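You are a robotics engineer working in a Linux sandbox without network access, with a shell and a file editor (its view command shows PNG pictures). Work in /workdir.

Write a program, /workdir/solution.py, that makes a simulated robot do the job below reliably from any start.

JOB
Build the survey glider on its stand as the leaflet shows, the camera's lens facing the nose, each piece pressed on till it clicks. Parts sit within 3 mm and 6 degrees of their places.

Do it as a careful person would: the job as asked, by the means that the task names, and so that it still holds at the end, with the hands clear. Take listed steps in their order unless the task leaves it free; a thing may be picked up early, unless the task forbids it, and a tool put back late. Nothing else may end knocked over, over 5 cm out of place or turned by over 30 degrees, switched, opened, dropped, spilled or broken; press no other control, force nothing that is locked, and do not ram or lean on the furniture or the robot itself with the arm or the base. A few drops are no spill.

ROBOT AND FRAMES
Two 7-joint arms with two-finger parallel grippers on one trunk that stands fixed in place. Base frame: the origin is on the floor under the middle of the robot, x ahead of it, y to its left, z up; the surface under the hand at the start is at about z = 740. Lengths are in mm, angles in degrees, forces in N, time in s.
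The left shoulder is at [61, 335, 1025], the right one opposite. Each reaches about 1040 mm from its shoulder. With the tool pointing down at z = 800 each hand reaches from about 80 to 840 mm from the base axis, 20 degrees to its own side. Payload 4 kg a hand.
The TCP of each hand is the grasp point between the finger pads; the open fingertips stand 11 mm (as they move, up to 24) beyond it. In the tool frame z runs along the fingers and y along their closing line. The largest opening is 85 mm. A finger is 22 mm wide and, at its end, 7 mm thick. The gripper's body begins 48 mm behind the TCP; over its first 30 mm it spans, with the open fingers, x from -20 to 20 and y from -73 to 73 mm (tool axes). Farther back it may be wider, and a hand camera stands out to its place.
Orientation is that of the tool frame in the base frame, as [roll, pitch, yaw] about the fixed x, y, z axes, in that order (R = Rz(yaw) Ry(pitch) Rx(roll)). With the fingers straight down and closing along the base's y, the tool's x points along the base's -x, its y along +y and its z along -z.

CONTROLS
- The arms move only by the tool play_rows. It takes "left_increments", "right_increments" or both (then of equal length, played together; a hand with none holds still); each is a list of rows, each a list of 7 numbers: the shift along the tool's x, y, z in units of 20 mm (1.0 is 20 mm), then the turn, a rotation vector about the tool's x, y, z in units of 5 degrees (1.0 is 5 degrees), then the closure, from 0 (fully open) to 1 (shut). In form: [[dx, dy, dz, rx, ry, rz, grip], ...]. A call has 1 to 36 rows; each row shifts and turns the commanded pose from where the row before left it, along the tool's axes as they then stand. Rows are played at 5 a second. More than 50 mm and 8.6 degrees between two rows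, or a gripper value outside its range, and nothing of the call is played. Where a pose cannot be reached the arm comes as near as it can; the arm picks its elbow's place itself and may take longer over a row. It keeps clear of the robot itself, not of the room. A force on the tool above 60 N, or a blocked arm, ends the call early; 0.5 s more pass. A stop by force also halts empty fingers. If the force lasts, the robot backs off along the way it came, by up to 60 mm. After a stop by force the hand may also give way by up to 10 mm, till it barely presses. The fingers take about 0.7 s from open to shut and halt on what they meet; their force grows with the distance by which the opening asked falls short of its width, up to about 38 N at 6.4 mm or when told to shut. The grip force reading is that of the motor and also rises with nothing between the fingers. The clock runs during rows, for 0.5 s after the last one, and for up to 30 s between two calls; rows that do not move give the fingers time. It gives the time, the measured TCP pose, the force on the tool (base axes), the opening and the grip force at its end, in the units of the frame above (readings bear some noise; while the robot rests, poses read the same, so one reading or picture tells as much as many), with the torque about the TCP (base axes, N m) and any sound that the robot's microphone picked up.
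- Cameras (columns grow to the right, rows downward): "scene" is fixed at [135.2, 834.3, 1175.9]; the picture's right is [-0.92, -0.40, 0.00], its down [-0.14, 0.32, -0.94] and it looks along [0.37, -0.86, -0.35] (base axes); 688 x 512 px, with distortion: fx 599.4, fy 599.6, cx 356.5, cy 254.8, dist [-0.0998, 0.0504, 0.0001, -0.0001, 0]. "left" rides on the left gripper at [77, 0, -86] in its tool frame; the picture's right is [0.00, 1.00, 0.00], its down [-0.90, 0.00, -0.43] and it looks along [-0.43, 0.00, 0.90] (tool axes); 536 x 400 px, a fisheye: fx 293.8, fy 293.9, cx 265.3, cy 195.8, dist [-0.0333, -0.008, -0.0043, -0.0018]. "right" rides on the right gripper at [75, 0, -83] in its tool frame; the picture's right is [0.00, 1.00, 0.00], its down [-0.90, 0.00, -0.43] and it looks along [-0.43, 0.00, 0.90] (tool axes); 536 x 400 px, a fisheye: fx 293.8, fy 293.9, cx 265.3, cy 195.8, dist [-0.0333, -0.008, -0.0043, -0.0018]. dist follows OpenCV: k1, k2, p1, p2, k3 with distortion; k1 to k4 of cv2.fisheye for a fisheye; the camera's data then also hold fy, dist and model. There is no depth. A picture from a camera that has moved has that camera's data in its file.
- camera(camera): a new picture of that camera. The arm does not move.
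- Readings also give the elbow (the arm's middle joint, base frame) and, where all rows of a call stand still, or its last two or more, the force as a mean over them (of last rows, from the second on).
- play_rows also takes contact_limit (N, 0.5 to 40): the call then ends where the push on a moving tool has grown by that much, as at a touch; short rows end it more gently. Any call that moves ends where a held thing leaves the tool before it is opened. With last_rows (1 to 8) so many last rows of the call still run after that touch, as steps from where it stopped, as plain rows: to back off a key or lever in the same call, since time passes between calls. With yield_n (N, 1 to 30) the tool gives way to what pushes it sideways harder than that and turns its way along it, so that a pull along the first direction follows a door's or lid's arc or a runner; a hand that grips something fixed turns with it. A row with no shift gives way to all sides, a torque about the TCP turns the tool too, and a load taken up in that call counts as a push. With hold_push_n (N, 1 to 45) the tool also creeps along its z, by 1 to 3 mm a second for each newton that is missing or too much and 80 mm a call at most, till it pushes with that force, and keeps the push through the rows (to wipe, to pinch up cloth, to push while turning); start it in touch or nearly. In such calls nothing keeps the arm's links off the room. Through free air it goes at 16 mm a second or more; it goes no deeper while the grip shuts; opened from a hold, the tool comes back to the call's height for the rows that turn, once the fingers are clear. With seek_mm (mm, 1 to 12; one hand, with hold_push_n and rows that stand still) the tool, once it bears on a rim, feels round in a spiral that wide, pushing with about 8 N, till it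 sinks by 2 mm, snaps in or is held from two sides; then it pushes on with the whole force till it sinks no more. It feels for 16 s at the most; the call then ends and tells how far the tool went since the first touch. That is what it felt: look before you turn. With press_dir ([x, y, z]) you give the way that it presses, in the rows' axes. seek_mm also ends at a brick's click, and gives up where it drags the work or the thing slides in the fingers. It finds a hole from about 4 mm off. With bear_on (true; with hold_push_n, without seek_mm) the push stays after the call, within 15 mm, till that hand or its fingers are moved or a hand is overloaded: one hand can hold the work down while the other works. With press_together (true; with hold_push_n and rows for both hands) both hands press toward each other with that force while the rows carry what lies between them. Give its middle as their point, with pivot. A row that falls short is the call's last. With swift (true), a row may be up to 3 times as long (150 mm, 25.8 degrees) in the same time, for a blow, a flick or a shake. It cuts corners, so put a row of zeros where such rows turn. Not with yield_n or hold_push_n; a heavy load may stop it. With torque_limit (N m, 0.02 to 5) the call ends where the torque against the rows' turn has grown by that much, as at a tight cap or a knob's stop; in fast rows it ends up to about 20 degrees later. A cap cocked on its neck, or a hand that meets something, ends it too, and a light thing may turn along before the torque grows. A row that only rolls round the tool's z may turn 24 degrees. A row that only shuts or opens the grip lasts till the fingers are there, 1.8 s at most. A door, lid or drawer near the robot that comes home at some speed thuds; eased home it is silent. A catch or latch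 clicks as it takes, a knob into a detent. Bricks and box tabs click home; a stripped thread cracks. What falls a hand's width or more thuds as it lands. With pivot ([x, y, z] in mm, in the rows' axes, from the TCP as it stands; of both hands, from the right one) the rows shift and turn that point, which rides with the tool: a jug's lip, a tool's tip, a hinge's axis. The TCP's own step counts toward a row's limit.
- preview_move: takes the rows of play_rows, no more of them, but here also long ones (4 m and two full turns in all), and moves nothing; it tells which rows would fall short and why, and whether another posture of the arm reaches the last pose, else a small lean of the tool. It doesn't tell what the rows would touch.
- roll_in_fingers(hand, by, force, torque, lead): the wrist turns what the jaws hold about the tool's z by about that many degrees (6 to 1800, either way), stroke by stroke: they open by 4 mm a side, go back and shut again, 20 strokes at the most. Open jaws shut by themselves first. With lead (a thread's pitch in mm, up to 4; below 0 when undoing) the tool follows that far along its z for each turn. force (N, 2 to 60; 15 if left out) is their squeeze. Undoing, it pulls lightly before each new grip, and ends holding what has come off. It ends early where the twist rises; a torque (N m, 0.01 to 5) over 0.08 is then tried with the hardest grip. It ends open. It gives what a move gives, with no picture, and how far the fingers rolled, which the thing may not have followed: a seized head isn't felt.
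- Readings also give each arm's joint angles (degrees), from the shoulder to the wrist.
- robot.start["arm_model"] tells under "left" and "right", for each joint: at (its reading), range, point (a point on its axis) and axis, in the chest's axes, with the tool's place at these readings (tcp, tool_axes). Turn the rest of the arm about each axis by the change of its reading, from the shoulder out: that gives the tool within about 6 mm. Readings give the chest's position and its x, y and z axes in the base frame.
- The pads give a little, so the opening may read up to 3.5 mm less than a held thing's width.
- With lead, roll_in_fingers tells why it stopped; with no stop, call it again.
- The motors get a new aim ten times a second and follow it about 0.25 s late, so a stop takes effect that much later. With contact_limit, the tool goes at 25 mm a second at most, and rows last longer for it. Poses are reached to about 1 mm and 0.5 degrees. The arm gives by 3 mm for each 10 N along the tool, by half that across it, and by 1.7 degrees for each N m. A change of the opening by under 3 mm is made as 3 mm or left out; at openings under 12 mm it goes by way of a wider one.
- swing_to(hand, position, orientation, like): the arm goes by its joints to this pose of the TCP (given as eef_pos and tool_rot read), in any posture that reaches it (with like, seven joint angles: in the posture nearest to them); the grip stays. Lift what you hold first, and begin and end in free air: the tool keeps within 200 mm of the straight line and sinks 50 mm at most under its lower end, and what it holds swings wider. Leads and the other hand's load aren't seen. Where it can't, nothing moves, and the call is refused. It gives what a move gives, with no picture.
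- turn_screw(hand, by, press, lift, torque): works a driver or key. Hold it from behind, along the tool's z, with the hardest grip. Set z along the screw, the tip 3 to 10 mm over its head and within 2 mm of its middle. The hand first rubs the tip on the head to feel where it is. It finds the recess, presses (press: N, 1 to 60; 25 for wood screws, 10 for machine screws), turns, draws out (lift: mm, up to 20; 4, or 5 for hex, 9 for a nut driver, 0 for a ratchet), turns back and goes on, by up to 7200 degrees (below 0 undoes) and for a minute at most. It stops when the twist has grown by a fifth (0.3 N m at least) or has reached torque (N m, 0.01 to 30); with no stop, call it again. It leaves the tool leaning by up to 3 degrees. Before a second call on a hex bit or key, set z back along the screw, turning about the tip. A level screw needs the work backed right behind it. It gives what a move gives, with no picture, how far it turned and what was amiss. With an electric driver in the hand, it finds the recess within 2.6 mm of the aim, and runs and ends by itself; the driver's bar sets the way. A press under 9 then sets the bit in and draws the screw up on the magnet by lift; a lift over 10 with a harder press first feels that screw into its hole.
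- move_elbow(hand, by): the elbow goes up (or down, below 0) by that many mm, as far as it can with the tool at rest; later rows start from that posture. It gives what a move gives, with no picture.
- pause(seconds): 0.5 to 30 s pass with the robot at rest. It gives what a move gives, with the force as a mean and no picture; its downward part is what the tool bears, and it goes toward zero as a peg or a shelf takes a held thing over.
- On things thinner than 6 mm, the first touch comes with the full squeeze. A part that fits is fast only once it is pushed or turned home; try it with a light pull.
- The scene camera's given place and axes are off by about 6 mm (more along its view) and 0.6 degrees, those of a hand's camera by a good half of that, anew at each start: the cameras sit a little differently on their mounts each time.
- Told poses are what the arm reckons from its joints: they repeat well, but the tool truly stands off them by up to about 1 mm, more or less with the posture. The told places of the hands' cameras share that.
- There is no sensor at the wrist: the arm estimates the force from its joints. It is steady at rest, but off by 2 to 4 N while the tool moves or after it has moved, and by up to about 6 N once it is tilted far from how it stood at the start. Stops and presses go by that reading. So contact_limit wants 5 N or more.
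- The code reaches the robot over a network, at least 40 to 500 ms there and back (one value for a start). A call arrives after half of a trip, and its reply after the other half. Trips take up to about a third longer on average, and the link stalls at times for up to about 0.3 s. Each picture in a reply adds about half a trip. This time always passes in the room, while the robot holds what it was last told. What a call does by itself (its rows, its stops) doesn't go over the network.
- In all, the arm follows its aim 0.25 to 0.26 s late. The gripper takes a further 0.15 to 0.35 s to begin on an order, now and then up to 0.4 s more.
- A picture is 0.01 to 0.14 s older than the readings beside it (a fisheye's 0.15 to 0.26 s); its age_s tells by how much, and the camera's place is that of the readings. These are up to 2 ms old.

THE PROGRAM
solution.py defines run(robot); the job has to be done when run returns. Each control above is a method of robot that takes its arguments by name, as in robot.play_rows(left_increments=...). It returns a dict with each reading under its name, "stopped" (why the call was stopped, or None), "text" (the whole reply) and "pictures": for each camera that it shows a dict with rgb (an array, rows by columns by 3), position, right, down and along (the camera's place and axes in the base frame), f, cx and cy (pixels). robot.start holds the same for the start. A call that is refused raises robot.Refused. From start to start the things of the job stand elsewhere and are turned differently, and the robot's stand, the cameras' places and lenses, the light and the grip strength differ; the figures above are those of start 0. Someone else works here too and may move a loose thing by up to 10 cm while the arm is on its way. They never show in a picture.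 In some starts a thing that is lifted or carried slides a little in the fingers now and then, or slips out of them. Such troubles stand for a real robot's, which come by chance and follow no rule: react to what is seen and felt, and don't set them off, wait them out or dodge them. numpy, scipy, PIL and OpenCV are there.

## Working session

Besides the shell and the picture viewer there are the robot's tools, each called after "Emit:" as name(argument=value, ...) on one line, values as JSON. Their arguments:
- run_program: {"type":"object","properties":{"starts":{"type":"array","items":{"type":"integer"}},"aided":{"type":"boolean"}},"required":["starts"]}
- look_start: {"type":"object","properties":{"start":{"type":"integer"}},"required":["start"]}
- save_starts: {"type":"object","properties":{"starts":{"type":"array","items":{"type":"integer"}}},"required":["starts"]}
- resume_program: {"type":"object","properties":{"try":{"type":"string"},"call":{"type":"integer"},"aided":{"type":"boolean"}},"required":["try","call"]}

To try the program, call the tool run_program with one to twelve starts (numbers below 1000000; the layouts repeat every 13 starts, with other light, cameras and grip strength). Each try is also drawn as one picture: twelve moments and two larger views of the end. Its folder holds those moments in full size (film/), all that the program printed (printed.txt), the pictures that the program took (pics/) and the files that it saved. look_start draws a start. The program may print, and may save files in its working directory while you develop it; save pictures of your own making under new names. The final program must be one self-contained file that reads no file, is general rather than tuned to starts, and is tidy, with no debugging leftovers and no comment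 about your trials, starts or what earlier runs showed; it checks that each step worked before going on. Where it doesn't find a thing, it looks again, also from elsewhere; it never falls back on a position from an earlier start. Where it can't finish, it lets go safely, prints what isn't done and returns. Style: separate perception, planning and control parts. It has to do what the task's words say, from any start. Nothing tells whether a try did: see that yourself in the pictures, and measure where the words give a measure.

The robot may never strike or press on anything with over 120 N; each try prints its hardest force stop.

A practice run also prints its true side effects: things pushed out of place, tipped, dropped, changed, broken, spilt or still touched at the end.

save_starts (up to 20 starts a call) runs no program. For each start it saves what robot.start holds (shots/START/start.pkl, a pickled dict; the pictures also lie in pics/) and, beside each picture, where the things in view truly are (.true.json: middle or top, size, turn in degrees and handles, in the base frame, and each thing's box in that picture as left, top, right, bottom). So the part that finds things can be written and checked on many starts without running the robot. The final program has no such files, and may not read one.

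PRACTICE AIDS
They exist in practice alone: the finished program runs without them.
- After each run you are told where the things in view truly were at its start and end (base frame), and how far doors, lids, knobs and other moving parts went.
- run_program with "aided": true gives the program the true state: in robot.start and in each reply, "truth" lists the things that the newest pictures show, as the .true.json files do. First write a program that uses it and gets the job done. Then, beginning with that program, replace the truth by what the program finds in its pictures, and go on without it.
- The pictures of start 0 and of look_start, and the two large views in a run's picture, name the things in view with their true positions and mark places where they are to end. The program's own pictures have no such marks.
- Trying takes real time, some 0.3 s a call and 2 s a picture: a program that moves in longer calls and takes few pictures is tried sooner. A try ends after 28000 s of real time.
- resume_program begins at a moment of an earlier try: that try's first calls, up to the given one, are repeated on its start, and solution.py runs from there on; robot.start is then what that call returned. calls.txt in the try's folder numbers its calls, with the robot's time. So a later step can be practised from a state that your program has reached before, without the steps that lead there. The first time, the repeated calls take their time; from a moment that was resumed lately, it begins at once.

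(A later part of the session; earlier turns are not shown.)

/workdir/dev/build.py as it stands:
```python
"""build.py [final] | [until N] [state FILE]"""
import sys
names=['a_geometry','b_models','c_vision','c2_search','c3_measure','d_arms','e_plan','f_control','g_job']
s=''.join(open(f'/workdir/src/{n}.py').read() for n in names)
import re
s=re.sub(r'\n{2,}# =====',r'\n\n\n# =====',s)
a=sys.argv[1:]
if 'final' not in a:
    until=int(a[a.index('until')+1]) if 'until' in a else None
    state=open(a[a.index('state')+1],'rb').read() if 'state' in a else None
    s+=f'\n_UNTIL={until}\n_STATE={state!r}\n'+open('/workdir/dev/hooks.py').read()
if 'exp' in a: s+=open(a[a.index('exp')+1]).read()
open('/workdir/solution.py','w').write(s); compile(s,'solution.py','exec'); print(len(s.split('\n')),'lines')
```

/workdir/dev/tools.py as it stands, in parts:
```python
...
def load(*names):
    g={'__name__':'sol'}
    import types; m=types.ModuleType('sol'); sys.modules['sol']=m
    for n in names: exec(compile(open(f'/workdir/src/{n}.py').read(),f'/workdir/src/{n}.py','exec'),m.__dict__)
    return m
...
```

```bash
cd /workdir; cat src/f_control.py src/d_arms.py; cat dev/hooks.py
```

```text
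# ======================================================================================================
# Control: the arms and the cameras
# ======================================================================================================

PRESS_FORCE = 35.0


class Mishap(Exception):
    """Something did not go as planned; the step can be tried again."""


class Slip(Mishap):
    """The held piece has left the fingers."""


class Refusal(Mishap):
    """The robot has refused a call."""


class Rig:
    """Moves the two arms and keeps their latest readings."""

    def __init__(self, robot):
        self.robot, self.reading, self.sounds = robot, robot.start, []
        self.aim = {hand: self.tool(hand) for hand in SIDE}
        self.closure = dict.fromkeys(SIDE, 0.0)

    def tool(self, hand):
        rotation = Rotation.from_euler("xyz", self.reading[f"{hand}_tool_rot"], degrees=True)
        return pose(rotation.as_matrix(), self.reading[f"{hand}_eef_pos"])

    def opening(self, hand):
        return float(self.reading[f"{hand}_grip_width"])

    def joints(self, hand):
        return np.array(self.reading[f"{hand}_joint angles"])

    def call(self, control, moving, **arguments):
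        """Uses one of the robot's controls on a hand, and tells whether it ran to its end.

        Keeps the readings, and the sounds of pieces snapping on or popping off.
        """
        try:
            self.reading = getattr(self.robot, control)(**arguments)
        except self.robot.Refused as refusal:
            raise Refusal(f"the robot refuses: {refusal}") from refusal
        self.sounds += re.findall("snap|pop", " ".join(re.findall("heard:.*", self.reading["text"])))
        if not self.reading["stopped"] and "out of reach" not in self.reading["text"]:
            return True
        self.aim[moving] = self.tool(moving)
        if "left the tool" in (self.reading["stopped"] or ""):
            raise Slip("the piece has slipped out of the fingers")
        return False

    def rows(self, hand, poses):
        steps = [inverse(a) @ b for a, b in zip(poses, poses[1:])]
        return [[*map(float, step[:3, 3] / 20), *map(float, turn_between(np.eye(4), step) / 5), self.closure[hand]]
                for step in steps]

    def still(self, hand, count):
        return [[0.0] * 6 + [self.closure[hand]] for _ in range(count)]

    def play(self, hand, rows, **options):
        """Plays rows, and tells whether all of them ran."""
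        return all(self.call("play_rows", hand, **{f"{hand}_increments": rows[first:first + 36]}, **options)
                   for first in range(0, len(rows), 36))

    def can_go(self, hand, legs):
        """Asks the robot whether the hand can follow some legs (pose, roll)."""
        for step in (40, 80, 160, 320):
            poses = [self.aim[hand]]
            for goal, roll in legs:
                poses += between(poses[-1], goal, step, step / 5, roll)[1:]
            if len(poses) <= 37:
                break
        try:
            return "fall short" not in self.robot.preview_move(**{f"{hand}_increments": self.rows(hand, poses)})["text"]
        except self.robot.Refused:
            return False

    def move(self, hand, goal, step=40.0, roll=0.0, **options):
        """Goes straight to a pose, rolling by about that much, and tells whether it got there."""
        for roll_near in (roll, 0.0):
            poses = between(self.aim[hand], goal, step, min(8.0, step / 3), roll_near)
            ran = self.play(hand, self.rows(hand, poses) + self.still(hand, 2), **options)
            tool = self.tool(hand)
            distance, twist = apart(tool, goal)
            arrived = distance < 4 and twist < 3
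            self.aim[hand] = between(goal, tool, distance / 1.9 + 1e-6, 90)[1] if ran and arrived else tool
            if arrived or not ran or distance > 15:
                break
        return arrived

    def swing(self, hand, goal):
        """Goes by the joints to a pose in free air, in the easiest posture, and tells whether it got there."""
        orientation = Rotation.from_matrix(goal[:3, :3]).as_euler("xyz", degrees=True)
        with contextlib.suppress(Refusal):
            self.call("swing_to", hand, hand=hand, position=goal[:3, 3].tolist(), orientation=orientation.tolist(),
                      like=posture(hand, goal).joints.tolist())
        self.aim[hand] = self.tool(hand)
        return apart(self.tool(hand), goal)[0] < 10

    def lift_elbow(self, hand):
        """Brings an elbow that has sagged to the side back up, away from the room."""
        sag = posture(hand, self.tool(hand)).elbow[2] - self.reading[f"{hand}_elbow"][2]
        if sag > ELBOW_SAG:
            with contextlib.suppress(Refusal):
                self.call("move_elbow", hand, hand=hand, by=float(sag))

    def order_opening(self, hand, opening):
        """Has the fingers go to an opening during the next rows; 0 grips with the whole force."""
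        self.closure[hand] = float(np.clip(1 - opening / FULL_OPENING, 0, 1))

    def set_opening(self, hand, opening):
        """Waits for the fingers to get to an opening; a second time if a stop by force has halted them."""
        self.order_opening(hand, opening)
        if not self.play(hand, self.still(hand, 3)):
            self.play(hand, self.still(hand, 5))

    def feel_in(self, hand, seek):
        """Goes down, feels round that far for the hole and presses."""
        down = (-Z @ self.tool(hand)[:3, :3]).tolist()
        self.play(hand, self.still(hand, 5), hold_push_n=PRESS_FORCE, seek_mm=seek, press_dir=down)
        self.play(hand, self.still(hand, 1))
        self.aim[hand] = self.tool(hand)

    def push_down(self, hand, depth):
        """Goes down by about that much, till the push is firm."""
        way = between(self.aim[hand], shift(-Z * (depth + 32)) @ self.aim[hand], max(2, (depth + 32) / 35), 5)
        if self.play(hand, self.rows(hand, way), contact_limit=40):
            self.aim[hand] = way[-1]
            self.move(hand, self.tool(hand), 10)


class Eyes:
    """Takes views with the hand cameras, and keeps what is known of these."""

    def __init__(self, rig):
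        self.rig = rig
        self.told = {hand: inverse(rig.tool(hand)) @ self.camera(rig.reading["pictures"][hand]) for hand in SIDE}
        self.mount, self.green = dict(self.told), dict.fromkeys(SIDE, BOARD_GREEN)

    @staticmethod
    def camera(picture):
        return frame(picture["down"], picture["along"], picture["position"])

    def view(self, hand, picture=None):
        rig = self.rig
        picture = picture or rig.robot.camera(camera=hand)["pictures"][hand]
        green = board_colour(picture["rgb"])
        self.green[hand] = self.green[hand] if green is None else green
        hands = [((fingers if which == hand else gripper)(rig.opening(which)), rig.tool(which)) for which in SIDE]
        return View(picture, self.camera(picture) @ inverse(self.told[hand]), self.mount[hand], self.green[hand], hands)

    def calibrate(self, views):
        """Finds the true mounts from each hand's views, taken with open fingers. Gives the board's pose, or None."""
        for hand in SIDE:
            calibrate_on_pads(views[hand])
        board = find_board(views["left"] + views["right"])
        if board is not None:
            board = calibrate_on_board(board, list(views.values()))
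            self.mount = {hand: views[hand][0].mount for hand in SIDE}
        return board

# ======================================================================================================
# Planning: reach and paths
# ======================================================================================================

SIDE = {"left": 1, "right": -1}
SHOULDER = np.array([61.0, 335.0, 1025.0])
UPPER_ARM, FOREARM, WRIST_TO_TCP = 420.8, 314.3, 309.5
SWIVELS = np.array([5.0, 15, 25, 35, 45])
JOINT_AXES = np.array([-Z, Y, Z, Y, Z, Y, Z])
JOINT_LIMITS = np.array([168.0, 120, 168, 143, 168, 115, 170])
SIDEWAYS_ROOM, ELBOW_SAG = 620.0, 40.0


def other(hand):
    return "left" if hand == "right" else "right"


def signed_angles(a, b, axis):
    return np.degrees(np.arctan2((cross(a, b) * axis).sum(-1), (a * b).sum(-1)))


@dataclass
class Posture:
    """A way for an arm to hold a pose. The strain is 0 in comfort and over 1 out of reach."""
    joints: np.ndarray
    elbow: np.ndarray
    wrist: np.ndarray
    strain: float


def posture(hand, tool):
    """The easiest posture with the elbow up and a little out. The right arm mirrors the left one."""
    mirror = np.diag([1, SIDE[hand], 1, 1])
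    tool = mirror @ tool @ mirror
    wrist = tool[:3, 3] - WRIST_TO_TCP * tool[:3, 2]
    span, line = np.linalg.norm(wrist - SHOULDER), unit(wrist - SHOULDER)
    along = np.clip((UPPER_ARM ** 2 - FOREARM ** 2 + span ** 2) / (2 * span), 0, UPPER_ARM - 0.1)
    up = unit(Z - line * line[2])
    around = np.outer(np.cos(np.radians(SWIVELS)), up) + np.outer(np.sin(np.radians(SWIVELS)), cross(up, line))
    elbows = SHOULDER + along * line + np.sqrt(UPPER_ARM ** 2 - along ** 2) * around
    upper, fore, point = unit(elbows - SHOULDER), unit(wrist - elbows), tool[:3, 2]
    lift, bend, nod = unit(cross(Z, upper)), unit(cross(upper, fore)), unit(cross(fore, point))
    joints = np.column_stack([signed_angles(lift, Y, Z), signed_angles(Z, upper, lift),
                              signed_angles(lift, bend, upper), signed_angles(upper, fore, bend),
                              signed_angles(bend, nod, fore), signed_angles(fore, point, nod),
                              signed_angles(nod, -tool[:3, 1], point)])
    rise = np.degrees(np.arcsin(line[2]) + np.arccos(along / UPPER_ARM))
    strains = [(np.abs(joints[:, 4]) - 70) / 60, (joints[:, 5] - 95) / 18, (np.abs(SWIVELS - 25) - 10) / 40,
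               1 + (np.maximum(elbows[:, 1], wrist[1]) - SIDEWAYS_ROOM) / 50]
    usual = joints[len(SWIVELS) // 2]
    common = max(0, (span - 690) / 41, (330 - span) / 65, (rise - 78) / 20,
                 (32 - usual[5]) / 20, (abs(usual[6]) - 115) / 40)
    strains = np.maximum(np.max(strains, 0), common)
    best = np.argmin(strains + np.abs(SWIVELS - 25) / 1000)
    return Posture(joints[best], apply(mirror, elbows[best]), apply(mirror, wrist), float(strains[best]))


def linkage(joints):
    """The left arm's joint axes, elbow and wrist (with the tool's axes) at some joint angles."""
    turns = Rotation.from_rotvec(JOINT_AXES * np.radians(joints)[:, None]).as_matrix()
    rotations = list(itertools.accumulate(turns, np.dot))
    elbow = SHOULDER + UPPER_ARM * rotations[2][:, 2]
    wrist = pose(rotations[6] * [-1, -1, 1], elbow + FOREARM * rotations[4][:, 2])
    return np.einsum("ijk,ik->ij", rotations, JOINT_AXES), elbow, wrist


def follow(hand, joints, poses):
    """The joint angles after an arm has gone through some poses with the least motion, as its controller does.

    None if it comes near a joint's end, a straight wrist or the side of the room, nearer than it already is.
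    """
    def margins(joints, elbow):
        return np.r_[JOINT_LIMITS - np.abs(joints), joints[3] - 12, np.abs(joints[[1, 5]]) - 8,
                     (SIDEWAYS_ROOM + 20 - elbow[1]) / 5, (elbow[2] - SHOULDER[2] - 60) / 5]

    mirror = np.diag([1, SIDE[hand], 1, 1])
    axes, elbow, wrist = linkage(joints)
    least = np.minimum(margins(joints, elbow) - 4, 0)
    for tool in poses:
        levers = wrist[:3, 3] - np.array([SHOULDER] * 3 + [elbow] + [wrist[:3, 3]] * 3)
        slopes = np.vstack([np.radians(cross(axes, levers)).T, axes.T])
        joints = joints + np.linalg.pinv(slopes) @ offset(wrist, mirror @ tool @ mirror @ shift(-Z * WRIST_TO_TCP))
        axes, elbow, wrist = linkage(joints)
        if (margins(joints, elbow) < least).any():
            return None
    return joints


def settled(hand, joints, tool):
    """The joint angles at a pose once a sagging elbow has been lifted; None if the wrist is flipped or wound up."""
    easiest = posture(hand, tool)
    if joints is None or joints[5] < 0 or np.abs(joints - easiest.joints)[[4, 6]].max() > 100:
        return None
    return easiest.joints if easiest.elbow[2] - linkage(joints)[1][2] > ELBOW_SAG else joints


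def home(hand):
    """Where a hand waits, high up on its own side."""
    return frame(-SIDE[hand] * X, -Z, (480, 370 * SIDE[hand], 1060))


def swing_and_roll(start, goal, roll_near=0.0):
    """The rotation vector that swings the fingers the short way, and the roll about them that is left to do."""
    swing = unit(cross(start[:3, 2], goal[:3, 2])) * angle(start[:3, 2], goal[:3, 2])
    roll = signed_angles((turn(swing) @ start)[:3, 0], goal[:3, 0], goal[:3, 2])
    return swing, float(roll_near + (roll - roll_near + 180) % 360 - 180)


def between(start, goal, step, step_angle, roll_near=0.0):
    """Poses along a straight line from start to goal; the hand rolls the way round that is nearer to roll_near."""
    swing, roll = swing_and_roll(start, goal, roll_near)
    way = goal[:3, 3] - start[:3, 3]
    count = int(np.ceil(max(np.linalg.norm(way) / step, np.hypot(roll, np.linalg.norm(swing)) / step_angle, 1)))
    return [pose((turn(swing * s) @ start @ turn(Z * roll * s))[:3, :3], start[:3, 3] + way * s)
            for s in np.arange(count + 1) / count]


# ---- DEV HOOKS ----
import pickle as _pk, time as _tm, traceback as _tb, os as _os
_LOG=open('log.txt','w'); _N=[0]; _B=[None]; _FITS=[]; _NF=[0]
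def _log(*a): print(f"{_B[0].rig.reading['t']:6.1f}" if _B[0] else '',*a,file=_LOG,flush=True)
def _p(T): return f"{np.round(T[:3,3],1).tolist()}"
def _draw(traces,px=300,pad=14):
    traces=[t for t in traces if len(t.points)]
    if not traces: return np.zeros((px,px,3),np.uint8)
    v=traces[0].view; U=traces[0].pixels(); c=(U.min(0)+U.max(0))/2; half=max(45,(U.max(0)-U.min(0)).max()/2+pad+(25 if len(traces)>1 else 0)); s=px/2/half
    M=np.array([[s,0,px/2-s*c[0]],[0,s,px/2-s*c[1]]])
    im=cv2.warpAffine(v.rgb,M,(px,px),flags=cv2.INTER_CUBIC); im=(255*np.clip(im/260,0,1)**.75).astype(np.uint8)[:,:,::-1].copy()
    for t in traces:
        for u,e,w in zip(t.pixels(),t.edges,t.trust):
            q=u*s+M[:,2]; cv2.circle(im,(int(q[0]*8),int(q[1]*8)),6,(255,0,255) if t is traces[0] else (255,160,0),-1,cv2.LINE_AA,3)
    return im
def _shot(tag,bodies):
    views=[]
    for t in bodies[0].traces or []:
        if t.view not in views: views.append(t.view)
    for v in views[-2:]:
        im=_draw([t for b in bodies for t in b.traces if t.view is v]); _N[0]+=1
        txt=f"{_N[0]} {tag} "+' '.join(f'{b.support:.2f}' for b in bodies)
        cv2.putText(im,txt,(4,14),0,.45,(0,0,0),3); cv2.putText(im,txt,(4,14),0,.45,(255,255,255),1)
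        cv2.imwrite(f'ov_{_N[0]:04d}.jpg',im,[1,88])
    return _N[0]
_fit0=fit
def fit(bodies,*a,**k):
    _NF[0]+=1; _fit0(bodies,*a,**k); _FITS.append(list(bodies)); del _FITS[:-40]
def _wrap(cls,name,before=None,after=None):
    f=getattr(cls,name)
    def g(self,*a,**k):
        c=_tm.process_time(); st=before(self,*a,**k) if before else None
        try: r=f(self,*a,**k)
        except Exception as e:
            if not getattr(e,'_l',0): e._l=1; _log('  EXC',name,repr(e))
            if after and name.startswith('sight'): after(self,None,st,*a,**k)
            raise
        if after: after(self,r,st,*a,**k)
        return r
    setattr(cls,name,g)
def _g(g): return f"{g.grip.tips}{'XYZ'[np.abs(g.grip.closing).argmax()]} lean{g.family[1]}"
def _mv(self,r,st,hand,goal,*a,**k):
    d=apart(self.tool(hand),goal); dj=np.abs(self.joints(hand)-posture(hand,self.tool(hand)).joints).max()
    if not r or self.reading['stopped'] or dj>75 or d[0]>2: _log('   move',hand,_p(goal),'off',np.round(d,1),'dj',round(dj),self.joints(hand).round().tolist(),(self.reading['stopped'] or '').split(';')[0][:90], [l for l in self.reading['text'].split('\n') if 'reach' in l or 'heard' in l])
_wrap(Rig,'move',after=_mv)
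_wrap(Rig,'can_go',after=lambda s,r,st,h,legs:r or _log('   preview no',h,len(legs),_p(legs[-1][0]),_PV[0][:200]))
_PV=['']
_wrap(Builder,'watch',after=lambda s,r,st,h,p:_log('  watch',h,_p(s.rig.tool(h)),'eye',(apply(s.rig.tool(h),s.eyes.mount[h][:3,3])-p).round().tolist(),'setbacks',len(s.scene.setbacks)))
_wrap(Rig,'swing',after=lambda s,r,st,h,g:_log('   swing',h,r))
_play0=Rig.play
def _play(self,hand,rows,**o):
    t0=self.tool(hand)
    try: return _play0(self,hand,rows,**o)
    finally:
        R=self.reading; hl=[l for l in R['text'].split('\n') if 'heard' in l or 'since the first' in l]
        if 'hold_push_n' in o or o.get('contact_limit',0)>20: _log('   PRESS',o.get('hold_push_n'),o.get('seek_mm'),'moved',(self.tool(hand)[:3,3]-t0[:3,3]).round(1),'F',R[hand+'_contact_force'],'w',R[hand+'_grip_width'],hl,(R['stopped'] or '').split(': ',1)[-1].split(';')[0][:60])
        elif hl or np.linalg.norm(R[hand+'_contact_force'])>9 or 'left the' in (R['stopped'] or ''): _log('   note',hand,_p(self.tool(hand)),'F',R[hand+'_contact_force'],'w',R[hand+'_grip_width'],hl,R['stopped'] or '')
Rig.play=_play
_wrap(Builder,'carry_out',before=lambda s,step:(_log('==',step.name,f'cpu {_tm.process_time():.0f}',f'mem {__import__("resource").getrusage(0).ru_maxrss//1000}'),_save(s)))
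_wrap(Builder,'take',before=lambda s,p,q=None:_log(' take',p.hand,p.piece.kind.name,_p(p.piece.place),_g(p.grasp),f'c{p.cost:.1f} open{p.opening:.0f}','' if q else 'ASIDE'))
_wrap(Builder,'hand_over',before=lambda s,m:_log(' hand_over',_p(m.place),_g(m.grasp),f'c{m.cost:.1f}'))
_wrap(Builder,'put_down',before=lambda s:_log(' put_down'))
_wrap(Builder,'search',before=lambda s:_log(' search',[p.kind.name for p in s.scene.missing()]))
_wrap(Builder,'seat',before=lambda s,step,seat:_log(' seat',s.scene.hold.hand,_p(s.scene.base@seat)))
_wrap(Builder,'close_on',after=lambda s,r,st,h,k,t,w:_log('  closed',h,s.rig.opening(h),'for',w))
def _idf(s,r,st,views,least): 
    for p in st:
        _log('  found' if p.place is not None else '  not found',p.kind.name,_p(p.place) if p.place is not None else '',p.place[2,:3].round(2) if p.place is not None else '')
_wrap(Builder,'identify',before=lambda s,*a:s.scene.missing(),after=_idf)
_rm0=remeasure; _RM=[]
def remeasure(kind,place,views,blockers):
    b=_rm0(kind,place,views,blockers); _RM.append((kind,place,b)); return b
_tr0=Builder.track
def _track(s,target,views):
    del _RM[:]
    try: _tr0(s,target,views)
    finally:
        if _RM:
            k,p,b=_RM[0]; n=_shot('track',[b]); _log(f'  track#{n}',' | '.join(f"{k.name} {b.support:.2f}/{support_in(b,views[-1]):.2f} d{(apply(b.place,k.shape.centre)-apply(p,k.shape.centre)).round(1).tolist()} a{apart(p,b.place)[1]:.0f}" for k,p,b in _RM[:4]))
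Builder.track=_track
_hb0=held_body; _HB=[None]; _GB=[None]
def held_body(*a): n=_NF[0]; r=_hb0(*a); _HB[0]=r[0]; r[0].n=_NF[0]-n; return r
_rp0=is_reversed; _RP=['']
def is_reversed(body,*a):
    r=_rp0(body,*a); _RP[0]=f' flip{_FITS.pop()[0].evidence-body.evidence:.0f}'; return r
_gb0=glider_body
def glider_body(*a): _GB[0]=_gb0(*a); return _GB[0]
def _sh(s,r,st,*hands,with_glider=False):
    H=s.scene.hold; b=_HB[0]
    if b is None: _log('  held: glider lost',_GB[0].support,_shot('glider',[_GB[0]])); return
    bs=[b]
    if with_glider:
        g=copy.copy(_GB[0]); g.traces=[copy.copy(t) for t in g.traces]; bs.append(g)
        for t,u in zip(g.traces,b.traces): t.view=u.view
    n=_shot('held',bs); d=H.inside@inverse(st[0]); x=''
    if with_glider and s.scene.base is not None:
        rel=inverse(s.scene.base)@b.place; x=f" G{g.support:.2f} d{(s.scene.base[:3,3]-st[1][:3,3]).round(1).tolist()} @{_p(rel)} tilt{angle(rel[:3,2],Z):.1f} yaw{np.degrees(np.arctan2(rel[1,0],rel[0,0])):.1f}"
    _log(f'  held#{n}',''.join(h[0] for h in hands),[round(support_in(b,t.view),2) for t in b.traces],f'n{b.n}',(apply(d,15*Z)-15*Z).round(1).tolist(),turn_between(np.eye(4),d).round(1).tolist(),x+_RP[0]); _RP[0]=''
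def _shb(s,*a,**k): _HB[0]=None; return s.scene.hold.inside.copy(),s.scene.base
_wrap(Builder,'sight_held',before=_shb,after=_sh)
_sb0=seated_body
def seated_body(step,place,views,blockers):
    g=_GB[0]; b=_sb0(step,place,views,blockers); n=_shot('seated',[b,g]); _log(f'  seated#{n}',round(b.support,2),round(g.support,2),_p(inverse(place)@b.place),turn_between(place,b.place).round(1).tolist()); return b
def _state(s):
    sc=s.scene; H=sc.hold
    return dict(call=_CALLS[0],board=sc.board,leaflet=sc.leaflet,base=sc.base,done=len(STEPS)-len(sc.to_do),loose=[(p.kind.name,p.place) for p in sc.loose],told=s.eyes.told,mount=s.eyes.mount,green=s.eyes.green,aim=s.rig.aim,closure=s.rig.closure,
        hold=H and (H.hand,sc.loose.index(H.piece),H.inside,[i for i,g in enumerate(H.piece.kind.grips) if g.tips==H.grip.tips and (g.closing==H.grip.closing).all()][0],H.passed),reading={k:v for k,v in s.rig.reading.items() if k!='pictures'})
_SF=open('sights.pkl','wb'); _PICS=[]
def _dumped(name):
    f=getattr(Builder,name)
    def g(s,*a,**k):
        st=_pk.dumps(_state(s)); n0=_N[0]; del _PICS[:]
        try: return f(s,*a,**k)
        finally: _pk.dump((name,n0+1,[STEPS.index(x) if isinstance(x,Step) else x for x in a],k,st,list(_PICS)),_SF); _SF.flush()
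    setattr(Builder,name,g)
_dumped('sight_held'); _dumped('sight_seated')
_CALLS=[0]; _JF=open("calls.pkl","wb")
def _save(s):
    st=_state(s)
    _pk.dump(st,open(f'state_{st["done"]:02d}.pkl','wb')); _log('   state',st['done'],'call',_CALLS[0])
class _Counting:
    def __init__(s,r): s.__dict__['r']=r
    def __getattr__(s,n):
        f=getattr(s.r,n)
        if n in('play_rows','swing_to','camera','pause','preview_move','move_elbow'):
            def g(*a,**k):
                r=f(*a,**k); _CALLS[0]+=1
                if 'left_elbow' in r: _pk.dump((n,k,{q:v for q,v in r.items() if q!='pictures'}),_JF); _JF.flush()
                if n=='camera': _PICS.append({h:{**p,'rgb':cv2.imencode('.png',p['rgb'])[1]} for h,p in r['pictures'].items()})
                if n=='preview_move': _PV[0]=r['text']
                if n=='move_elbow': _log('   elbow',k,r[k['hand']+'_joint angles'],r['stopped'] or '')
                return r
            return g
        return f
_init0=Builder.__init__
def _init(s,robot):
    if _STATE:
        st=_pk.loads(_STATE); _CALLS[0]=st['call']
        r=robot.play_rows(left_increments=[[0]*6+[st['closure']['left']]]); r['pictures']={h:robot.camera(camera=h)['pictures'][h] for h in SIDE}; robot.__dict__['start']=r
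    _init0(s,robot); _B[0]=s
    if _STATE:
        sc=s.scene; sc.board,sc.leaflet,sc.base=st['board'],st['leaflet'],st['base']; sc.built+=[(q.kind,q.seat) for q in STEPS[:st['done']]]; sc.to_do=STEPS[st['done']:]
        sc.loose=[Piece([k for k in KINDS if k.name==n][0],p) for n,p in st['loose']]; s.eyes.told,s.eyes.mount,s.eyes.green=st['told'],st['mount'],st['green']; s.rig.aim,s.rig.closure=st['aim'],st['closure']; s.survey=lambda:None
        if st.get('hold'): h,i,ins,gi,ps=st['hold']; sc.hold=Hold(h,sc.loose[i],ins,sc.loose[i].kind.grips[gi],ps)
    if _UNTIL: s.scene.to_do=[q for q in s.scene.to_do]
Builder.__init__=_init
_co0=Builder.carry_out
def _co(s,step):
    if _UNTIL is not None and STEPS.index(step)>=_UNTIL: _save(s); raise GiveUp('dev stop')
    return _co0(s,step)
Builder.carry_out=_co
_rc0=Builder.recover; _MIS=[0]
def _rc(s,m,**k):
    _MIS[0]+=1; _pk.dump(_state(s),open(f'mishap_{_MIS[0]}.pkl','wb'))
    if _MIS[0]>9: raise GiveUp('dev: too many mishaps')
    return _rc0(s,m,**k)
Builder.recover=_rc
_run0=run
def run(robot):
    try: _run0(_Counting(robot))
    except Exception: _tb.print_exc(file=_LOG); _LOG.flush(); raise
    _log('end cpu',round(_tm.process_time()))
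```

```bash
cd /workdir; cat src/e_plan.py
```

```text
# ======================================================================================================
# Planning: the scene, and ways through it
# ======================================================================================================

@dataclass(eq=False)
class Piece:
    """A loose piece. It has no place while it is missing or in a hand."""
    kind: Kind
    place: np.ndarray = None


@dataclass
class Hold:
    """A piece in a hand; inside is its pose in the tool frame. A doubtful one is to be put down and looked at anew."""
    hand: str
    piece: Piece
    inside: np.ndarray
    grip: Grip
    passed: bool = False
    doubtful: bool = False


class Scene:
    """What is known of the workplace.

    base is the beam's frame on the stand, and built lists (kind, seat) in that frame; setbacks lists the
    (hand, pose) at which something has failed during the present step.
    """

    def __init__(self, arms):
        self.arms = arms
        self.board = self.leaflet = self.base = self.hold = None
        self.built, self.to_do, self.setbacks = [(STAND, (0, 0, -POST_HEIGHT))], list(STEPS), []
        self.loose = [Piece(kind) for kind in KINDS if kind is not STAND for _ in range(kind.count)]

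    def lying(self):
        return [piece for piece in self.loose if piece.place is not None]

    def missing(self):
        return [piece for piece in self.loose if piece.place is None and not (self.hold and self.hold.piece is piece)]

    def locate(self, piece, place):
        """Notes where a piece is. A pin, being round, is taken to be rolled so that its grips come out best."""
        place = shift(Z * max(0, -gap(piece.kind.shape, place, [(GROUND, self.board)]))) @ place
        upright = abs(place[2, 2]) > 0.9 and self.base is not None
        rolled = frame(self.base[:3, 1] if upright else Z, place[:3, 2], place[:3, 3])
        piece.place = rolled if piece.kind in (LONG_PIN, SHORT_PIN) else place

    def mark_done(self, step, piece, seat):
        self.to_do.remove(step)
        self.setbacks.clear()
        self.loose.remove(piece)
        self.built.append((step.kind, step.seat))
        if step.kind is BEAM:
            self.base = self.base @ seat

    def wariness(self, hand, tool):
        """The cost of going back to about where this hand has had setbacks."""
        differences = [apart(tool, at) for which, at in self.setbacks if which == hand]
        return sum(2.5 * ramp(distance, 200, 120) * ramp(twist, 35, 5) for distance, twist in differences)

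    def after(self, steps):
        """The scene with the pieces of these steps on the glider."""
        later = copy.copy(self)
        later.built = self.built + [(step.kind, step.seat) for step in steps]
        return later

    def surroundings(self, but=()):
        """The (shape, pose) of all that stands on the table, apart from the glider."""
        return [(RACK, self.board), (LEAFLET, self.leaflet),
                *[(piece.kind.shape, piece.place) for piece in self.lying() if piece not in but]]

    def glider(self):
        return [] if self.base is None else [(kind.shape, self.base @ shift(seat)) for kind, seat in self.built]

    def things(self, but=()):
        return self.surroundings(but) + self.glider()

    def obstacles(self, but=()):
        return [(GROUND, self.board), *self.things(but)]

    def hand(self, hand, tool=None, opening=None):
        """The (shape, pose) of a hand and of what it holds; as it stands now, unless told otherwise."""
        tool = self.arms.tool(hand) if tool is None else tool
        parts = [(gripper(self.arms.opening(hand) if opening is None else opening), tool)]
        if self.hold and self.hold.hand == hand:
            parts.append((self.hold.piece.kind.shape, tool @ self.hold.inside))
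        return parts


def arms_touch(tools):
    """Whether the two arms come too near each other with the hands at these poses."""
    lines = []
    for hand, tool in tools.items():
        arm = posture(hand, tool)
        joints = SHOULDER * [1, SIDE[hand], 1], arm.elbow, arm.wrist, apply(tool, -190 * Z)
        lines.append(np.vstack([np.linspace(a, b, 7) for a, b in zip(joints, joints[1:])]))
    return np.linalg.norm(lines[0][:, None] - lines[1], axis=2).min() < 140


def strain_at(hand, *tools):
    """The greatest strain of an arm at some poses; over 1 also if it would be too near the other arm at its home."""
    strain = max(posture(hand, tool).strain for tool in tools)
    across = [tool for tool in tools if strain < 1 and SIDE[hand] * tool[1, 3] < 0]
    return strain + any(arms_touch({hand: tool, other(hand): home(other(hand))}) for tool in across)


def routes(scene, hand, goal, opening):
    """A few clear ways to a pose, each as a list of legs (pose, roll): the best roomy ones, then a narrow one."""
    yield from itertools.islice(clear_ways(scene, hand, goal, opening, 12), 3)
    yield from itertools.islice(clear_ways(scene, hand, goal, opening, 3), 1)


def clear_ways(scene, hand, goal, opening, clearance):
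    """Ways to a pose that keep a clearance, or less near their ends if it is tight there; the shortest first.

    A held piece is carried low and over the board, so that it stays on the table if it should fall.
    """
    start, idle = scene.arms.tool(hand), scene.arms.tool(other(hand))
    obstacles = scene.obstacles() + scene.hand(other(hand))
    carrying = bool(scene.hold) and scene.hold.hand == hand

    def room(tool):
        return min(gap(shape, place, obstacles) for shape, place in scene.hand(hand, tool, opening))

    ends = [(tool, min(room(tool), clearance) - 1) for tool in (start, goal)]
    crowded = arms_touch({hand: start, other(hand): idle})

    def passable(tool):
        margin = min(clearance, *[least + clearance * apart(tool, end)[0] / 100 for end, least in ends])
        near_start = np.linalg.norm(tool[:3, 3] - start[:3, 3]) < 120
        return room(tool) > margin and (crowded and near_start or not arms_touch({hand: tool, other(hand): idle}))

    def length(a, b, roll):
        twist = np.hypot(roll, angle(a[:3, 2], b[:3, 2]))
        height = max(0, (a[2, 3] + b[2, 3]) / 2 - 880)
        astray = max(0, beyond_board(b[:3, 3], scene.board, -50) - beyond_board(a[:3, 3], scene.board, -50))
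        return max(np.linalg.norm(a[:3, 3] - b[:3, 3]), 3 * twist) + 80 + carrying * (2 * height + 15 * astray)

    stops = [goal, start, home(hand)]
    for end in (start, goal):
        inward = unit((SHOULDER * [1, SIDE[hand], 0] - end[:3, 3]) * [1, 1, 0])
        stops += [shift(Z * 45) @ end, shift(Z * 100) @ end, end @ shift(-Z * 80), shift(170 * Z + 110 * inward) @ end,
                  *[shift(70 * aside) @ end for aside in (X, -X, Y, -Y)], frame(end[:3, 1], -Z, end[:3, 3] + 50 * Z)]
    ahead = [0] + [length(stop, goal, swing_and_roll(stop, goal)[1]) for stop in stops[1:]]
    queue = [(0.0, 0, 0.0, 1, 1, scene.arms.joints(hand), [])] * bool(passable(goal))
    reached, order = set(), itertools.count(1)
    while queue:
        _, _, cost, last, here, joints, legs = heapq.heappop(queue)
        if here in reached:
            continue
        if legs:
            poses = between(stops[last], stops[here], 20, 6, legs[-1][1])[1:]
            joints = settled(hand, follow(hand, joints, poses), stops[here])
            if joints is None or not all(map(passable, poses[::-1])):
                continue
        if here == 0:
            yield legs
            continue
        reached.add(here)
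        for there in set(range(len(stops))) - reached:
            short = swing_and_roll(stops[here], stops[there])[1]
            for roll in [short] + [short - np.copysign(360, short)] * (abs(short) > 40):
                total, way = cost + length(stops[here], stops[there], roll), legs + [(stops[there], roll)]
                heapq.heappush(queue, (total + ahead[there], next(order), total, here, there, joints, way))


def viewpoints(scene, hand, mount, target, other_eye):
    """Poses from which a hand's camera sees a point from the side, across the other camera's sight; best first."""
    obstacles, busy = scene.obstacles() + scene.hand(other(hand)), scene.arms.tool(other(hand))
    level, queue = np.array([1.0, 1, 0]), []
    for bearing, slope, distance in itertools.product(range(0, 360, 30), (22, 38), (180, 250)):
        sight = turn(Z * bearing) @ turn(Y * (90 + slope))
        eye = target - distance * sight[:3, 2]
        in_line = abs(unit(sight[:3, 2] * level) @ unit((target - other_eye) * level))
        reaching_over = ramp(SIDE[hand] * (eye - target)[1], 120, -60)
        cost = 0.6 * in_line + reaching_over + distance / 250 + slope / 80
        for roll, nod in itertools.product((0, 180, 70, -70, 125, -125), (8, 22, 36)):
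            rotation = (sight @ turn(Z * roll) @ turn(Y * nod))[:3, :3]
            tool = pose(rotation, eye - rotation @ mount[:3, 3])
            arm = posture(hand, tool)
            if arm.strain < 0.8 and abs(arm.wrist[1]) < 560 and arm.wrist[2] > 960:
                effort = 1.5 * arm.strain + abs(nod - 15) / 100 + apart(tool, scene.arms.tool(hand))[1] / 400
                queue.append((cost + effort + scene.wariness(hand, tool), tool))
    marks = target + np.array(list(itertools.product((-8, 8), (-8, 8), (-12, 10))))
    for _, tool in sorted(queue, key=lambda entry: entry[0]):
        shape, eye = gripper(FULL_OPENING), apply(tool, mount[:3, 3])
        if (apply(tool, shape.corners)[:, 2].min() > BOARD_TOP + 70 and gap(shape, tool, obstacles, 25) > 20
                and not arms_touch({hand: tool, other(hand): busy})
                and hidden(eye, marks, [(fingers(FULL_OPENING), tool), *obstacles]).mean() < 0.3):
            yield tool


def search_rounds(board, first):
    """Two lists of (hand, pose) from which to look over the board, the second lower; those near a point come first."""
    for height, spots in ((260, ((50, 310), (-40, 190), (50, 70), (-40, -40))),
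                          (190, ((-70, 330), (70, 210), (-70, 90), (70, -30), (-30, -190)))):
        points = [(hand, apply(board, (x, y * SIDE[hand], height))) for hand in SIDE for x, y in spots]
        stations = [(hand, pose(home(hand)[:3, :3], (min(x, 620), y, z))) for hand, (x, y, z) in points]
        yield sorted(stations, key=lambda station: np.linalg.norm(apply(station[1], (-60, 0, height)) - first))


def hidden(eye, points, things):
    """Which points something hides from the eye, not counting what lies just around them."""
    return first_hit(eye, unit(points - eye), things) < np.linalg.norm(points - eye, axis=1) - 28


# ======================================================================================================
# Planning: picking, passing, seating and putting down
# ======================================================================================================

PASSING_COST, PUTTING_DOWN_COST, NUDGING_COST = 2.0, 8.0, 14.0
OVERHANGING = (GREEN_WING, RED_WING, TAILPLANE)


@dataclass
class Seating:
    """seat is the piece's pose in the beam's frame."""
    cost: float
    seat: np.ndarray


@dataclass
class Meeting:
    """place is where the piece is held out; grasp is how the other hand takes it."""
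    cost: float
    place: np.ndarray
    grasp: Grasp


@dataclass
class Pick:
    """The hand goes to the tool pose along its fingers, with these at this opening."""
    cost: float
    hand: str
    piece: Piece
    grasp: Grasp
    tool: np.ndarray
    opening: float


def backed_off(tool, opening, things):
    """The nearest pose back along the fingers at which they are clear of all things, as if they were shut too."""
    poses = [tool @ shift(-Z * back) for back in range(30, 101, 10)]
    return next((at for at in poses if all(gap(gripper(o), at, things) > 11 for o in (0, opening))), poses[-1])


def lookout(scene, hand, pick):
    """A pose above a grasp and a little aside, for a first close look."""
    poses = [pick.tool @ shift((0, aside, -back)) for back in (80, 115, 55) for aside in (35, -35, 0)]
    for at in poses:
        if strain_at(hand, at) < 0.85 and gap(gripper(FULL_OPENING), at, scene.obstacles()) > 12:
            return at
    return backed_off(pick.tool, FULL_OPENING, scene.things())


def on_line(tool, goal):
    """Whether a hand has only to go along its fingers to get to a pose."""
    return np.linalg.norm(apply(inverse(goal), tool[:3, 3])[:2]) < 3 and apart(tool, goal)[1] < 4


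def gripped(grasp, before):
    """A piece's pose in the tool frame once the pads have squared and centred it, from the pose before."""
    planned = inverse(grasp.tool)
    tips = apply(grasp.tool, Z * fingertip(grasp.grip.width))
    return shift((apply(before, tips) - apply(planned, tips)) * [1, 0, 1]) @ planned


def nearest_grasp(hold):
    """The grasp that a hold was meant to be."""
    return min((grasp for grasp in hold.piece.kind.grasps if grasp.grip is hold.grip),
               key=lambda grasp: sum(apart(grasp.tool, inverse(hold.inside))))


def cheapest(options):
    return min((option for option in options if option), key=lambda option: option.cost, default=None)


class StepPlanner:
    """Plans for one line of the leaflet, in the scene as it is known now."""

    def __init__(self, scene, step):
        self.scene, self.step, self.kind = scene, step, step.kind
        self.seatings, self.sequels = {}, {}

    def seating(self, hand, inside, width):
        """How a hand that holds the piece like this can press it on, or None."""
        obstacles, found = self.scene.obstacles(), []
        for twin in STAND.twins if self.kind is BEAM else self.kind.twins:
            seat = shift(self.step.seat) @ twin
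            tool = self.scene.base @ seat @ inverse(inside)
            lean = angle(tool[:3, 2], -Z)
            strain = strain_at(hand, tool, shift(Z * (self.step.stroke + 25)) @ tool) if lean < 35 else np.inf
            if strain < 0.92:
                rooms = [min(gap(gripper(o), shift(Z * height) @ tool, obstacles, 4) for o in (width, width + 10))
                         for height in (0, 7)]
                if rooms[1] > 0.5:
                    cost = 2 * strain ** 2 + lean / 60 + 1.5 * ramp(rooms[0], 2, -1) + self.scene.wariness(hand, tool)
                    cost += 0.6 * crowding(self.scene, self.scene.base @ seat) if self.kind is BEAM else 0
                    found.append(Seating(cost, seat))
        return cheapest(found)

    def seating_with(self, hand, grasp):
        if (hand, grasp.family) not in self.seatings:
            self.seatings[hand, grasp.family] = self.seating(hand, inverse(grasp.tool), grasp.grip.width)
        return self.seatings[hand, grasp.family]

    def meeting(self, giver, inside, width, near):
        """How a hand that holds the piece like this can pass it to the other one for seating, or None."""
        giving, best = inverse(inside), None
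        grips = [(gripper(width), giving), (gripper(width + 12), giving)]
        options = [(grasp.cost + seating.cost, grasp) for grasp in self.kind.grasps
                   if grasp.grip.use == PRESSING and angle(grasp.tool[:3, 2], giving[:3, 2]) > 65
                   and (seating := self.seating_with(other(giver), grasp))]
        for cost, grasp in sorted(options, key=lambda option: option[0]):
            if best and cost > best.cost - 0.8:
                break
            room = gap(gripper(grasp.grip.width), grasp.tool, grips, 6)
            if room > 2 and (room := gap(gripper(grasp.grip.width + 14), grasp.tool, grips, room)) > 2:
                cost += (6 - room) / 4
                tools, limit = {giver: giving, other(giver): grasp.tool}, best.cost - cost if best else np.inf
                if spot := self.meeting_place(tools, near, limit):
                    best = Meeting(cost + spot[0], spot[1], grasp)
        return best

    def meeting_place(self, tools, near, limit):
        """The (cost, pose) of the piece, low over the board, at which both hands can hold it like this.

        None if there is none that costs less than the limit.
        """
        left, right = tools["left"][:3, 2], tools["right"][:3, 2]
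        vee = inverse(frame(right - left, 0.01 * tools["left"][:3, 0] - left - right, self.kind.shape.centre))
        points = apply(self.scene.board, box((-50, 20), (-240, -170, 170, 240), (100, 150, 210)))
        tilts = box((0, 25, -25, 50, -50), (0, 20, 45), (0, 15, -15))
        options = [(np.linalg.norm((point - near)[:2]) / 600 + (point[2] - BOARD_TOP - 100) / 100
                    + np.abs(tilt).sum() / 200, point, *tilt) for point in points for tilt in tilts]
        obstacles, best = self.scene.obstacles(), None
        for cost, point, swing, pitch, roll in sorted(options, key=lambda option: option[0]):
            if cost > limit - 0.15:
                break
            place = shift(point) @ turn(Z * swing) @ turn(-Y * pitch) @ turn(X * roll) @ vee
            held, strain = {hand: place @ tool for hand, tool in tools.items()}, 0.0
            for hand, back in itertools.product(SIDE, (0, 70)):
                strain = strain if strain > 0.8 else max(strain, posture(hand, held[hand] @ shift(-Z * back)).strain)
            cost += 2 * strain ** 2 + sum(self.scene.wariness(hand, tool) for hand, tool in held.items())
            if strain > 0.8 or cost > limit or arms_touch(held):
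                continue
            shapes = [(self.kind.shape, place), *[(gripper(50), tool) for tool in held.values()]]
            if all(gap(shape, at, obstacles, 25) > 20 and apply(at, shape.corners)[:, 2].min() > BOARD_TOP + 45
                   for shape, at in shapes):
                best, limit = (cost, place), cost
        return best

    def sequel(self, hand, grasp, near):
        """What it costs to get the piece seated once this hand holds it like this."""
        if (hand, grasp.family) not in self.sequels:
            grip, cost = grasp.grip, PUTTING_DOWN_COST
            if grip.use == PRESSING and (seating := self.seating_with(hand, grasp)):
                cost = seating.cost
            elif grip.use != SHIFTING and (meeting := self.meeting(hand, inverse(grasp.tool), grip.width, near)):
                cost = PASSING_COST + meeting.cost
            self.sequels[hand, grasp.family] = cost
        return self.sequels[hand, grasp.family]

    def pick(self, pieces, hands=tuple(SIDE), limit=np.inf):
        return plan_pick(self.scene, pieces, hands, limit, self.sequel)


def approach(scene, hand, piece, grasp):
    """How a hand can take a lying piece with this grasp, or None.

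    At a cost, the fingers may grip higher up to stay above what lies beside it, or nudge other loose pieces.
    """
    width, planned, itself = grasp.grip.width, piece.place @ grasp.tool, [(piece.kind.shape, piece.place)]
    strain = strain_at(hand, planned, planned @ shift(-Z * 60))
    sunk = max(0.0, -gap(gripper(width), planned, [(GROUND, scene.board)]))
    if sunk > 4 or strain > 0.92:
        return None
    fixed, found = [(BOARD_EDGE, scene.board), *scene.things(but=scene.loose)], []
    for rise in (0, 3, 7.5, 10):
        tool = shift(Z * (sunk + rise)) @ planned
        if rise and (any(pick.cost < NUDGING_COST for pick in found)
                     or gap(gripper(width - 1), tool @ shift(-3 * Z), itself) > 0):
            break
        for spare in (16, 9):
            opening = min(width + spare, FULL_OPENING)
            way = [(gripper(opening), tool @ shift(-Z * back)) for back in (0, 20, 45)] + [(gripper(width), tool)]
            if all(gap(shape, at, fixed, 2) > 1 for shape, at in way) and gap(*way[0], itself, 2) > 1:
                room = min(gap(shape, at, scene.things(but=[piece]), 7) for shape, at in way)
                cost = grasp.cost + 2 * strain ** 2 + sunk / 4 + rise / 2 + (spare < 16) / 2
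                cost += scene.wariness(hand, tool) + (7 - room) / 4 + NUDGING_COST * (room < 1.5)
                found += [Pick(cost, hand, piece, grasp, tool, opening)] * (room > -6)
    return cheapest(found)


def way_out(scene, hand):
    """Where to take a piece that has just been gripped so that it comes clear in a straight line; up if it can."""
    tool, things = scene.arms.tool(hand), scene.things()
    back = unit(-tool[:3, 2] * [1, 1, 0])
    ways = [30 * Z, 45 * Z, 60 * Z, *[height * Z + far * back for far in (45, 80) for height in (25, 8)]]
    for way in ways:
        rooms = np.array([[gap(shape, place, things, 5) for shape, place in scene.hand(hand, shift(share * way) @ tool)]
                          for share in np.linspace(0, 1, 7)])
        if (rooms > np.minimum(rooms[0], 2) - 1.5).all() and (rooms[-1] > 4).all():
            return shift(way) @ tool
    return shift(ways[0]) @ tool


def plan_pick(scene, pieces, hands=tuple(SIDE), limit=np.inf, sequel=None):
    """The best way to take one of these pieces, or None; sequel gives the cost of what has to follow a grasp."""
    options, best = [], None
    for piece, grasp in [(piece, grasp) for piece in pieces for grasp in piece.kind.grasps]:
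        tool = piece.place @ grasp.tool
        lean = angle(tool[:3, 2], -Z)
        for hand in hands if lean < 50 else ():
            effort = lean / 40 + 4 * (lean > 36) + max(0, -SIDE[hand] * tool[1, 3]) / 300
            effort += apart(tool, scene.arms.tool(hand))[1] / 400
            least = effort + grasp.cost + 2 * posture(hand, tool).strain ** 2
            least += (PUTTING_DOWN_COST, PASSING_COST, 0)[grasp.grip.use] if sequel else 0
            options.append((least, effort, hand, piece, grasp))
    for least, effort, hand, piece, grasp in sorted(options, key=lambda option: option[0]):
        if least > (best.cost - 0.3 if best else limit):
            break
        if (pick := approach(scene, hand, piece, grasp)) and not (best and pick.cost + effort > best.cost):
            pick.cost += effort + (sequel(hand, grasp, piece.place[:3, 3]) if sequel else 0)
            best = cheapest([best, pick])
    return best if best and best.cost < limit else None


def planner_for(scene, kind):
    return StepPlanner(scene, next(step for step in scene.to_do if step.kind is kind))


@functools.lru_cache(None)
def shadow(step):
    """The room from a seated piece down to the board, in the beam's frame."""
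    corners = step.kind.shape.corners + step.seat
    low, high = corners.min(0), corners.max(0)
    return Shape([Solid(None, box((low[0], high[0]), (low[1], high[1]), (-POST_HEIGHT, high[2])), 6)])


def crowding(scene, base):
    """How much the pieces that are needed after the wings would lie in their shadow, with the beam at this pose."""
    shadows = [(shadow(step), base) for step in STEPS if step.kind in (GREEN_WING, RED_WING)]
    return sum(ramp(gap(piece.kind.shape, piece.place, shadows, 60), 60, 10) for piece in scene.lying()
               if piece.kind not in (BEAM, LONG_PIN, SHORT_PIN, GREEN_WING))


def overshadowed(scene, step, pieces):
    """One of these pieces that would be hard to take once this step is done, or None."""
    later = scene.after([step])
    for piece in pieces if step.kind in OVERHANGING else ():
        room = gap(piece.kind.shape, piece.place, [(shadow(step), scene.base)], 80)
        if room < 80 and (now := planner_for(scene, piece.kind).pick([piece])):
            if room < 15 or not planner_for(later, piece.kind).pick([piece], limit=now.cost + 1.0):
                return piece
    return None


def blocking(scene, wanted, pieces):
    """One of these pieces that can be taken, and that keeps the fingers from one of the wanted ones, or None."""
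    for target, piece in itertools.product(wanted, pieces):
        if piece is not target and gap(piece.kind.shape, piece.place, [(target.kind.shape, target.place)], 60) < 60:
            without = copy.copy(scene)
            without.loose = [other_piece for other_piece in scene.loose if other_piece is not piece]
            if plan_pick(without, [target], limit=NUDGING_COST) and plan_pick(scene, [piece], limit=NUDGING_COST):
                return piece
    return None


def plan_put_down(scene):
    """A free place on the board for the held piece, if possible one from which it can be used in its turn; or None."""
    hold, kind, here = scene.hold, scene.hold.piece.kind, scene.arms.tool(scene.hold.hand)
    step = planner_for(scene, kind).step
    planner = StepPlanner(scene.after(scene.to_do[:scene.to_do.index(step)]), step)
    shadows = [(shadow(earlier), scene.base) for earlier in STEPS[:STEPS.index(step)] if earlier.kind in OVERHANGING]
    rest = kind.resting(kind.way_up(-inverse(hold.inside)[:3, 2]))
    places = [scene.board @ shift((x, y, 0)) @ turn(Z * yaw) @ rest
              for x in range(-120, 121, 30) for y in range(-345, 346, 30) for yaw in range(0, 360, 30)]
    things, found = scene.things(), []
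    for place in sorted(places, key=lambda place: np.dot(apart(place @ inverse(hold.inside), here), (1, 0.5))):
        tool = place @ inverse(hold.inside)
        if (over_board(apply(place, kind.shape.corners), scene.board, -12).all()
                and (room := gap(kind.shape, place, things, 22)) > 12 and strain_at(hold.hand, tool) < 0.7
                and gap(gripper(hold.grip.width + 16), tool, things) > 8):
            shade = 20 - gap(kind.shape, place, shadows, 20)
            pick = shade < 15 and planner.pick([Piece(kind, place)])
            cost = (pick.cost if pick else 2 * NUDGING_COST) + (22 - room + shade) / 5
            found.append((cost + 2 * scene.wariness(hold.hand, tool), place))
            if found[-1][0] < PASSING_COST + 2.5 or len(found) > 150:
                break
    return min(found, key=lambda entry: entry[0])[1] if found else None
```

```bash
cd /workdir; cat dev/exp_drop.py; ls runs/023_start7 | grep -v ov_ | head -40; python3 - <<'E'
import pickle
for r,m in (('023_start7','d0'),('023_start4','d0'),('023_start0','d5'),('023_start3','d5')):
    st=pickle.load(open(f'/workdir/runs/{r}/mishap_{m}.pkl','rb'))
    print(r,st['call'],st['done'],st['hold'] and st['hold'][:2],st['closure'],[(n,p is not None) for n,p in st['loose'] if p is None])
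E
```

```text
_DROPPED=set(); _w0=Builder.watch; _RNG=[None]
def _watch(s,hand,point):
    H=s.scene.hold; step=s.scene.to_do[0]; rig=s.rig
    if _RNG[0] is None: _RNG[0]=np.random.default_rng(int(abs(s.scene.board[0,3]*1e4)))
    if H and step not in _DROPPED and STEPS.index(step) in _DROPS:
        _DROPPED.add(step)
        for _ in range(30):
            a=_RNG[0].uniform(0,6.28); r=_RNG[0].uniform(0,45); tool=shift((r*np.cos(a),r*np.sin(a),3))@rig.tool(H.hand)
            if all(gap(sh,pl,s.scene.obstacles()+s.scene.hand(hand))>3 for T in between(rig.tool(H.hand),tool,8,5) for sh,pl in s.scene.hand(H.hand,T)): rig.move(H.hand,tool,15); break
        _log('  DROP',step.name,_p(inverse(s.scene.base)@rig.tool(H.hand)@H.inside)); rig.set_opening(H.hand,H.grip.width+16); rig.play(H.hand,rig.still(H.hand,8)); s.placing=None; _MIS[0]=0
        _pk.dump(_state(s),open(f'mishap_d{STEPS.index(step)}.pkl','wb'))
        raise Slip('dropped on purpose')
    return _w0(s,hand,point)
Builder.watch=_watch
calls.pkl
calls.txt
film
film.png
log.txt
mishap_1.pkl
mishap_10.pkl
mishap_2.pkl
mishap_3.pkl
mishap_4.pkl
mishap_5.pkl
mishap_6.pkl
mishap_7.pkl
mishap_8.pkl
mishap_9.pkl
mishap_d0.pkl
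pics
printed.txt
sights.pkl
solution.py
state_00.pkl
023_start7 54 0 ('left', 3) {'left': 0.5929411764705882, 'right': 0.0} [('beam', False)]
023_start4 38 0 ('left', 3) {'left': 0.5929411764705882, 'right': 0.0} [('beam', False)]
023_start0 332 5 ('left', 8) {'left': 0.6729411764705882, 'right': 0.7317647058823529} [('short pin', False)]
023_start3 352 5 ('left', 7) {'left': 0.6729411764705882, 'right': 0.7317647058823529} [('short pin', False)]
```

```bash
cd /workdir; python3 - <<'E'
import pickle
for r,m in (('023_start7','d0'),('023_start4','d0'),('023_start0','d5'),('023_start3','d5')):
    st=pickle.load(open(f'/workdir/runs/{r}/mishap_{m}.pkl','rb'))
    st['lost']=st['aim'][st['hold'][0]][:3,3]; st['hold']=None
    pickle.dump(st,open(f'/workdir/dev/st_{r}_{m}.pkl','wb'))
E
python3 - <<'E'
s=open('/workdir/dev/hooks.py').read()
if "st.get('lost')" not in s:
    s=s.replace("        if st.get('hold'):","        if st.get('lost') is not None: s.last_sighting=st['lost']\n        if st.get('hold'):")
    open('/workdir/dev/hooks.py','w').write(s)
E
cp solution.py dev/backups/solution_final_0040.py; cp -r src dev/backups/src_0040
python3 dev/build.py state dev/st_023_start7_d0.pkl until 1
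```

```text
2668 lines
```

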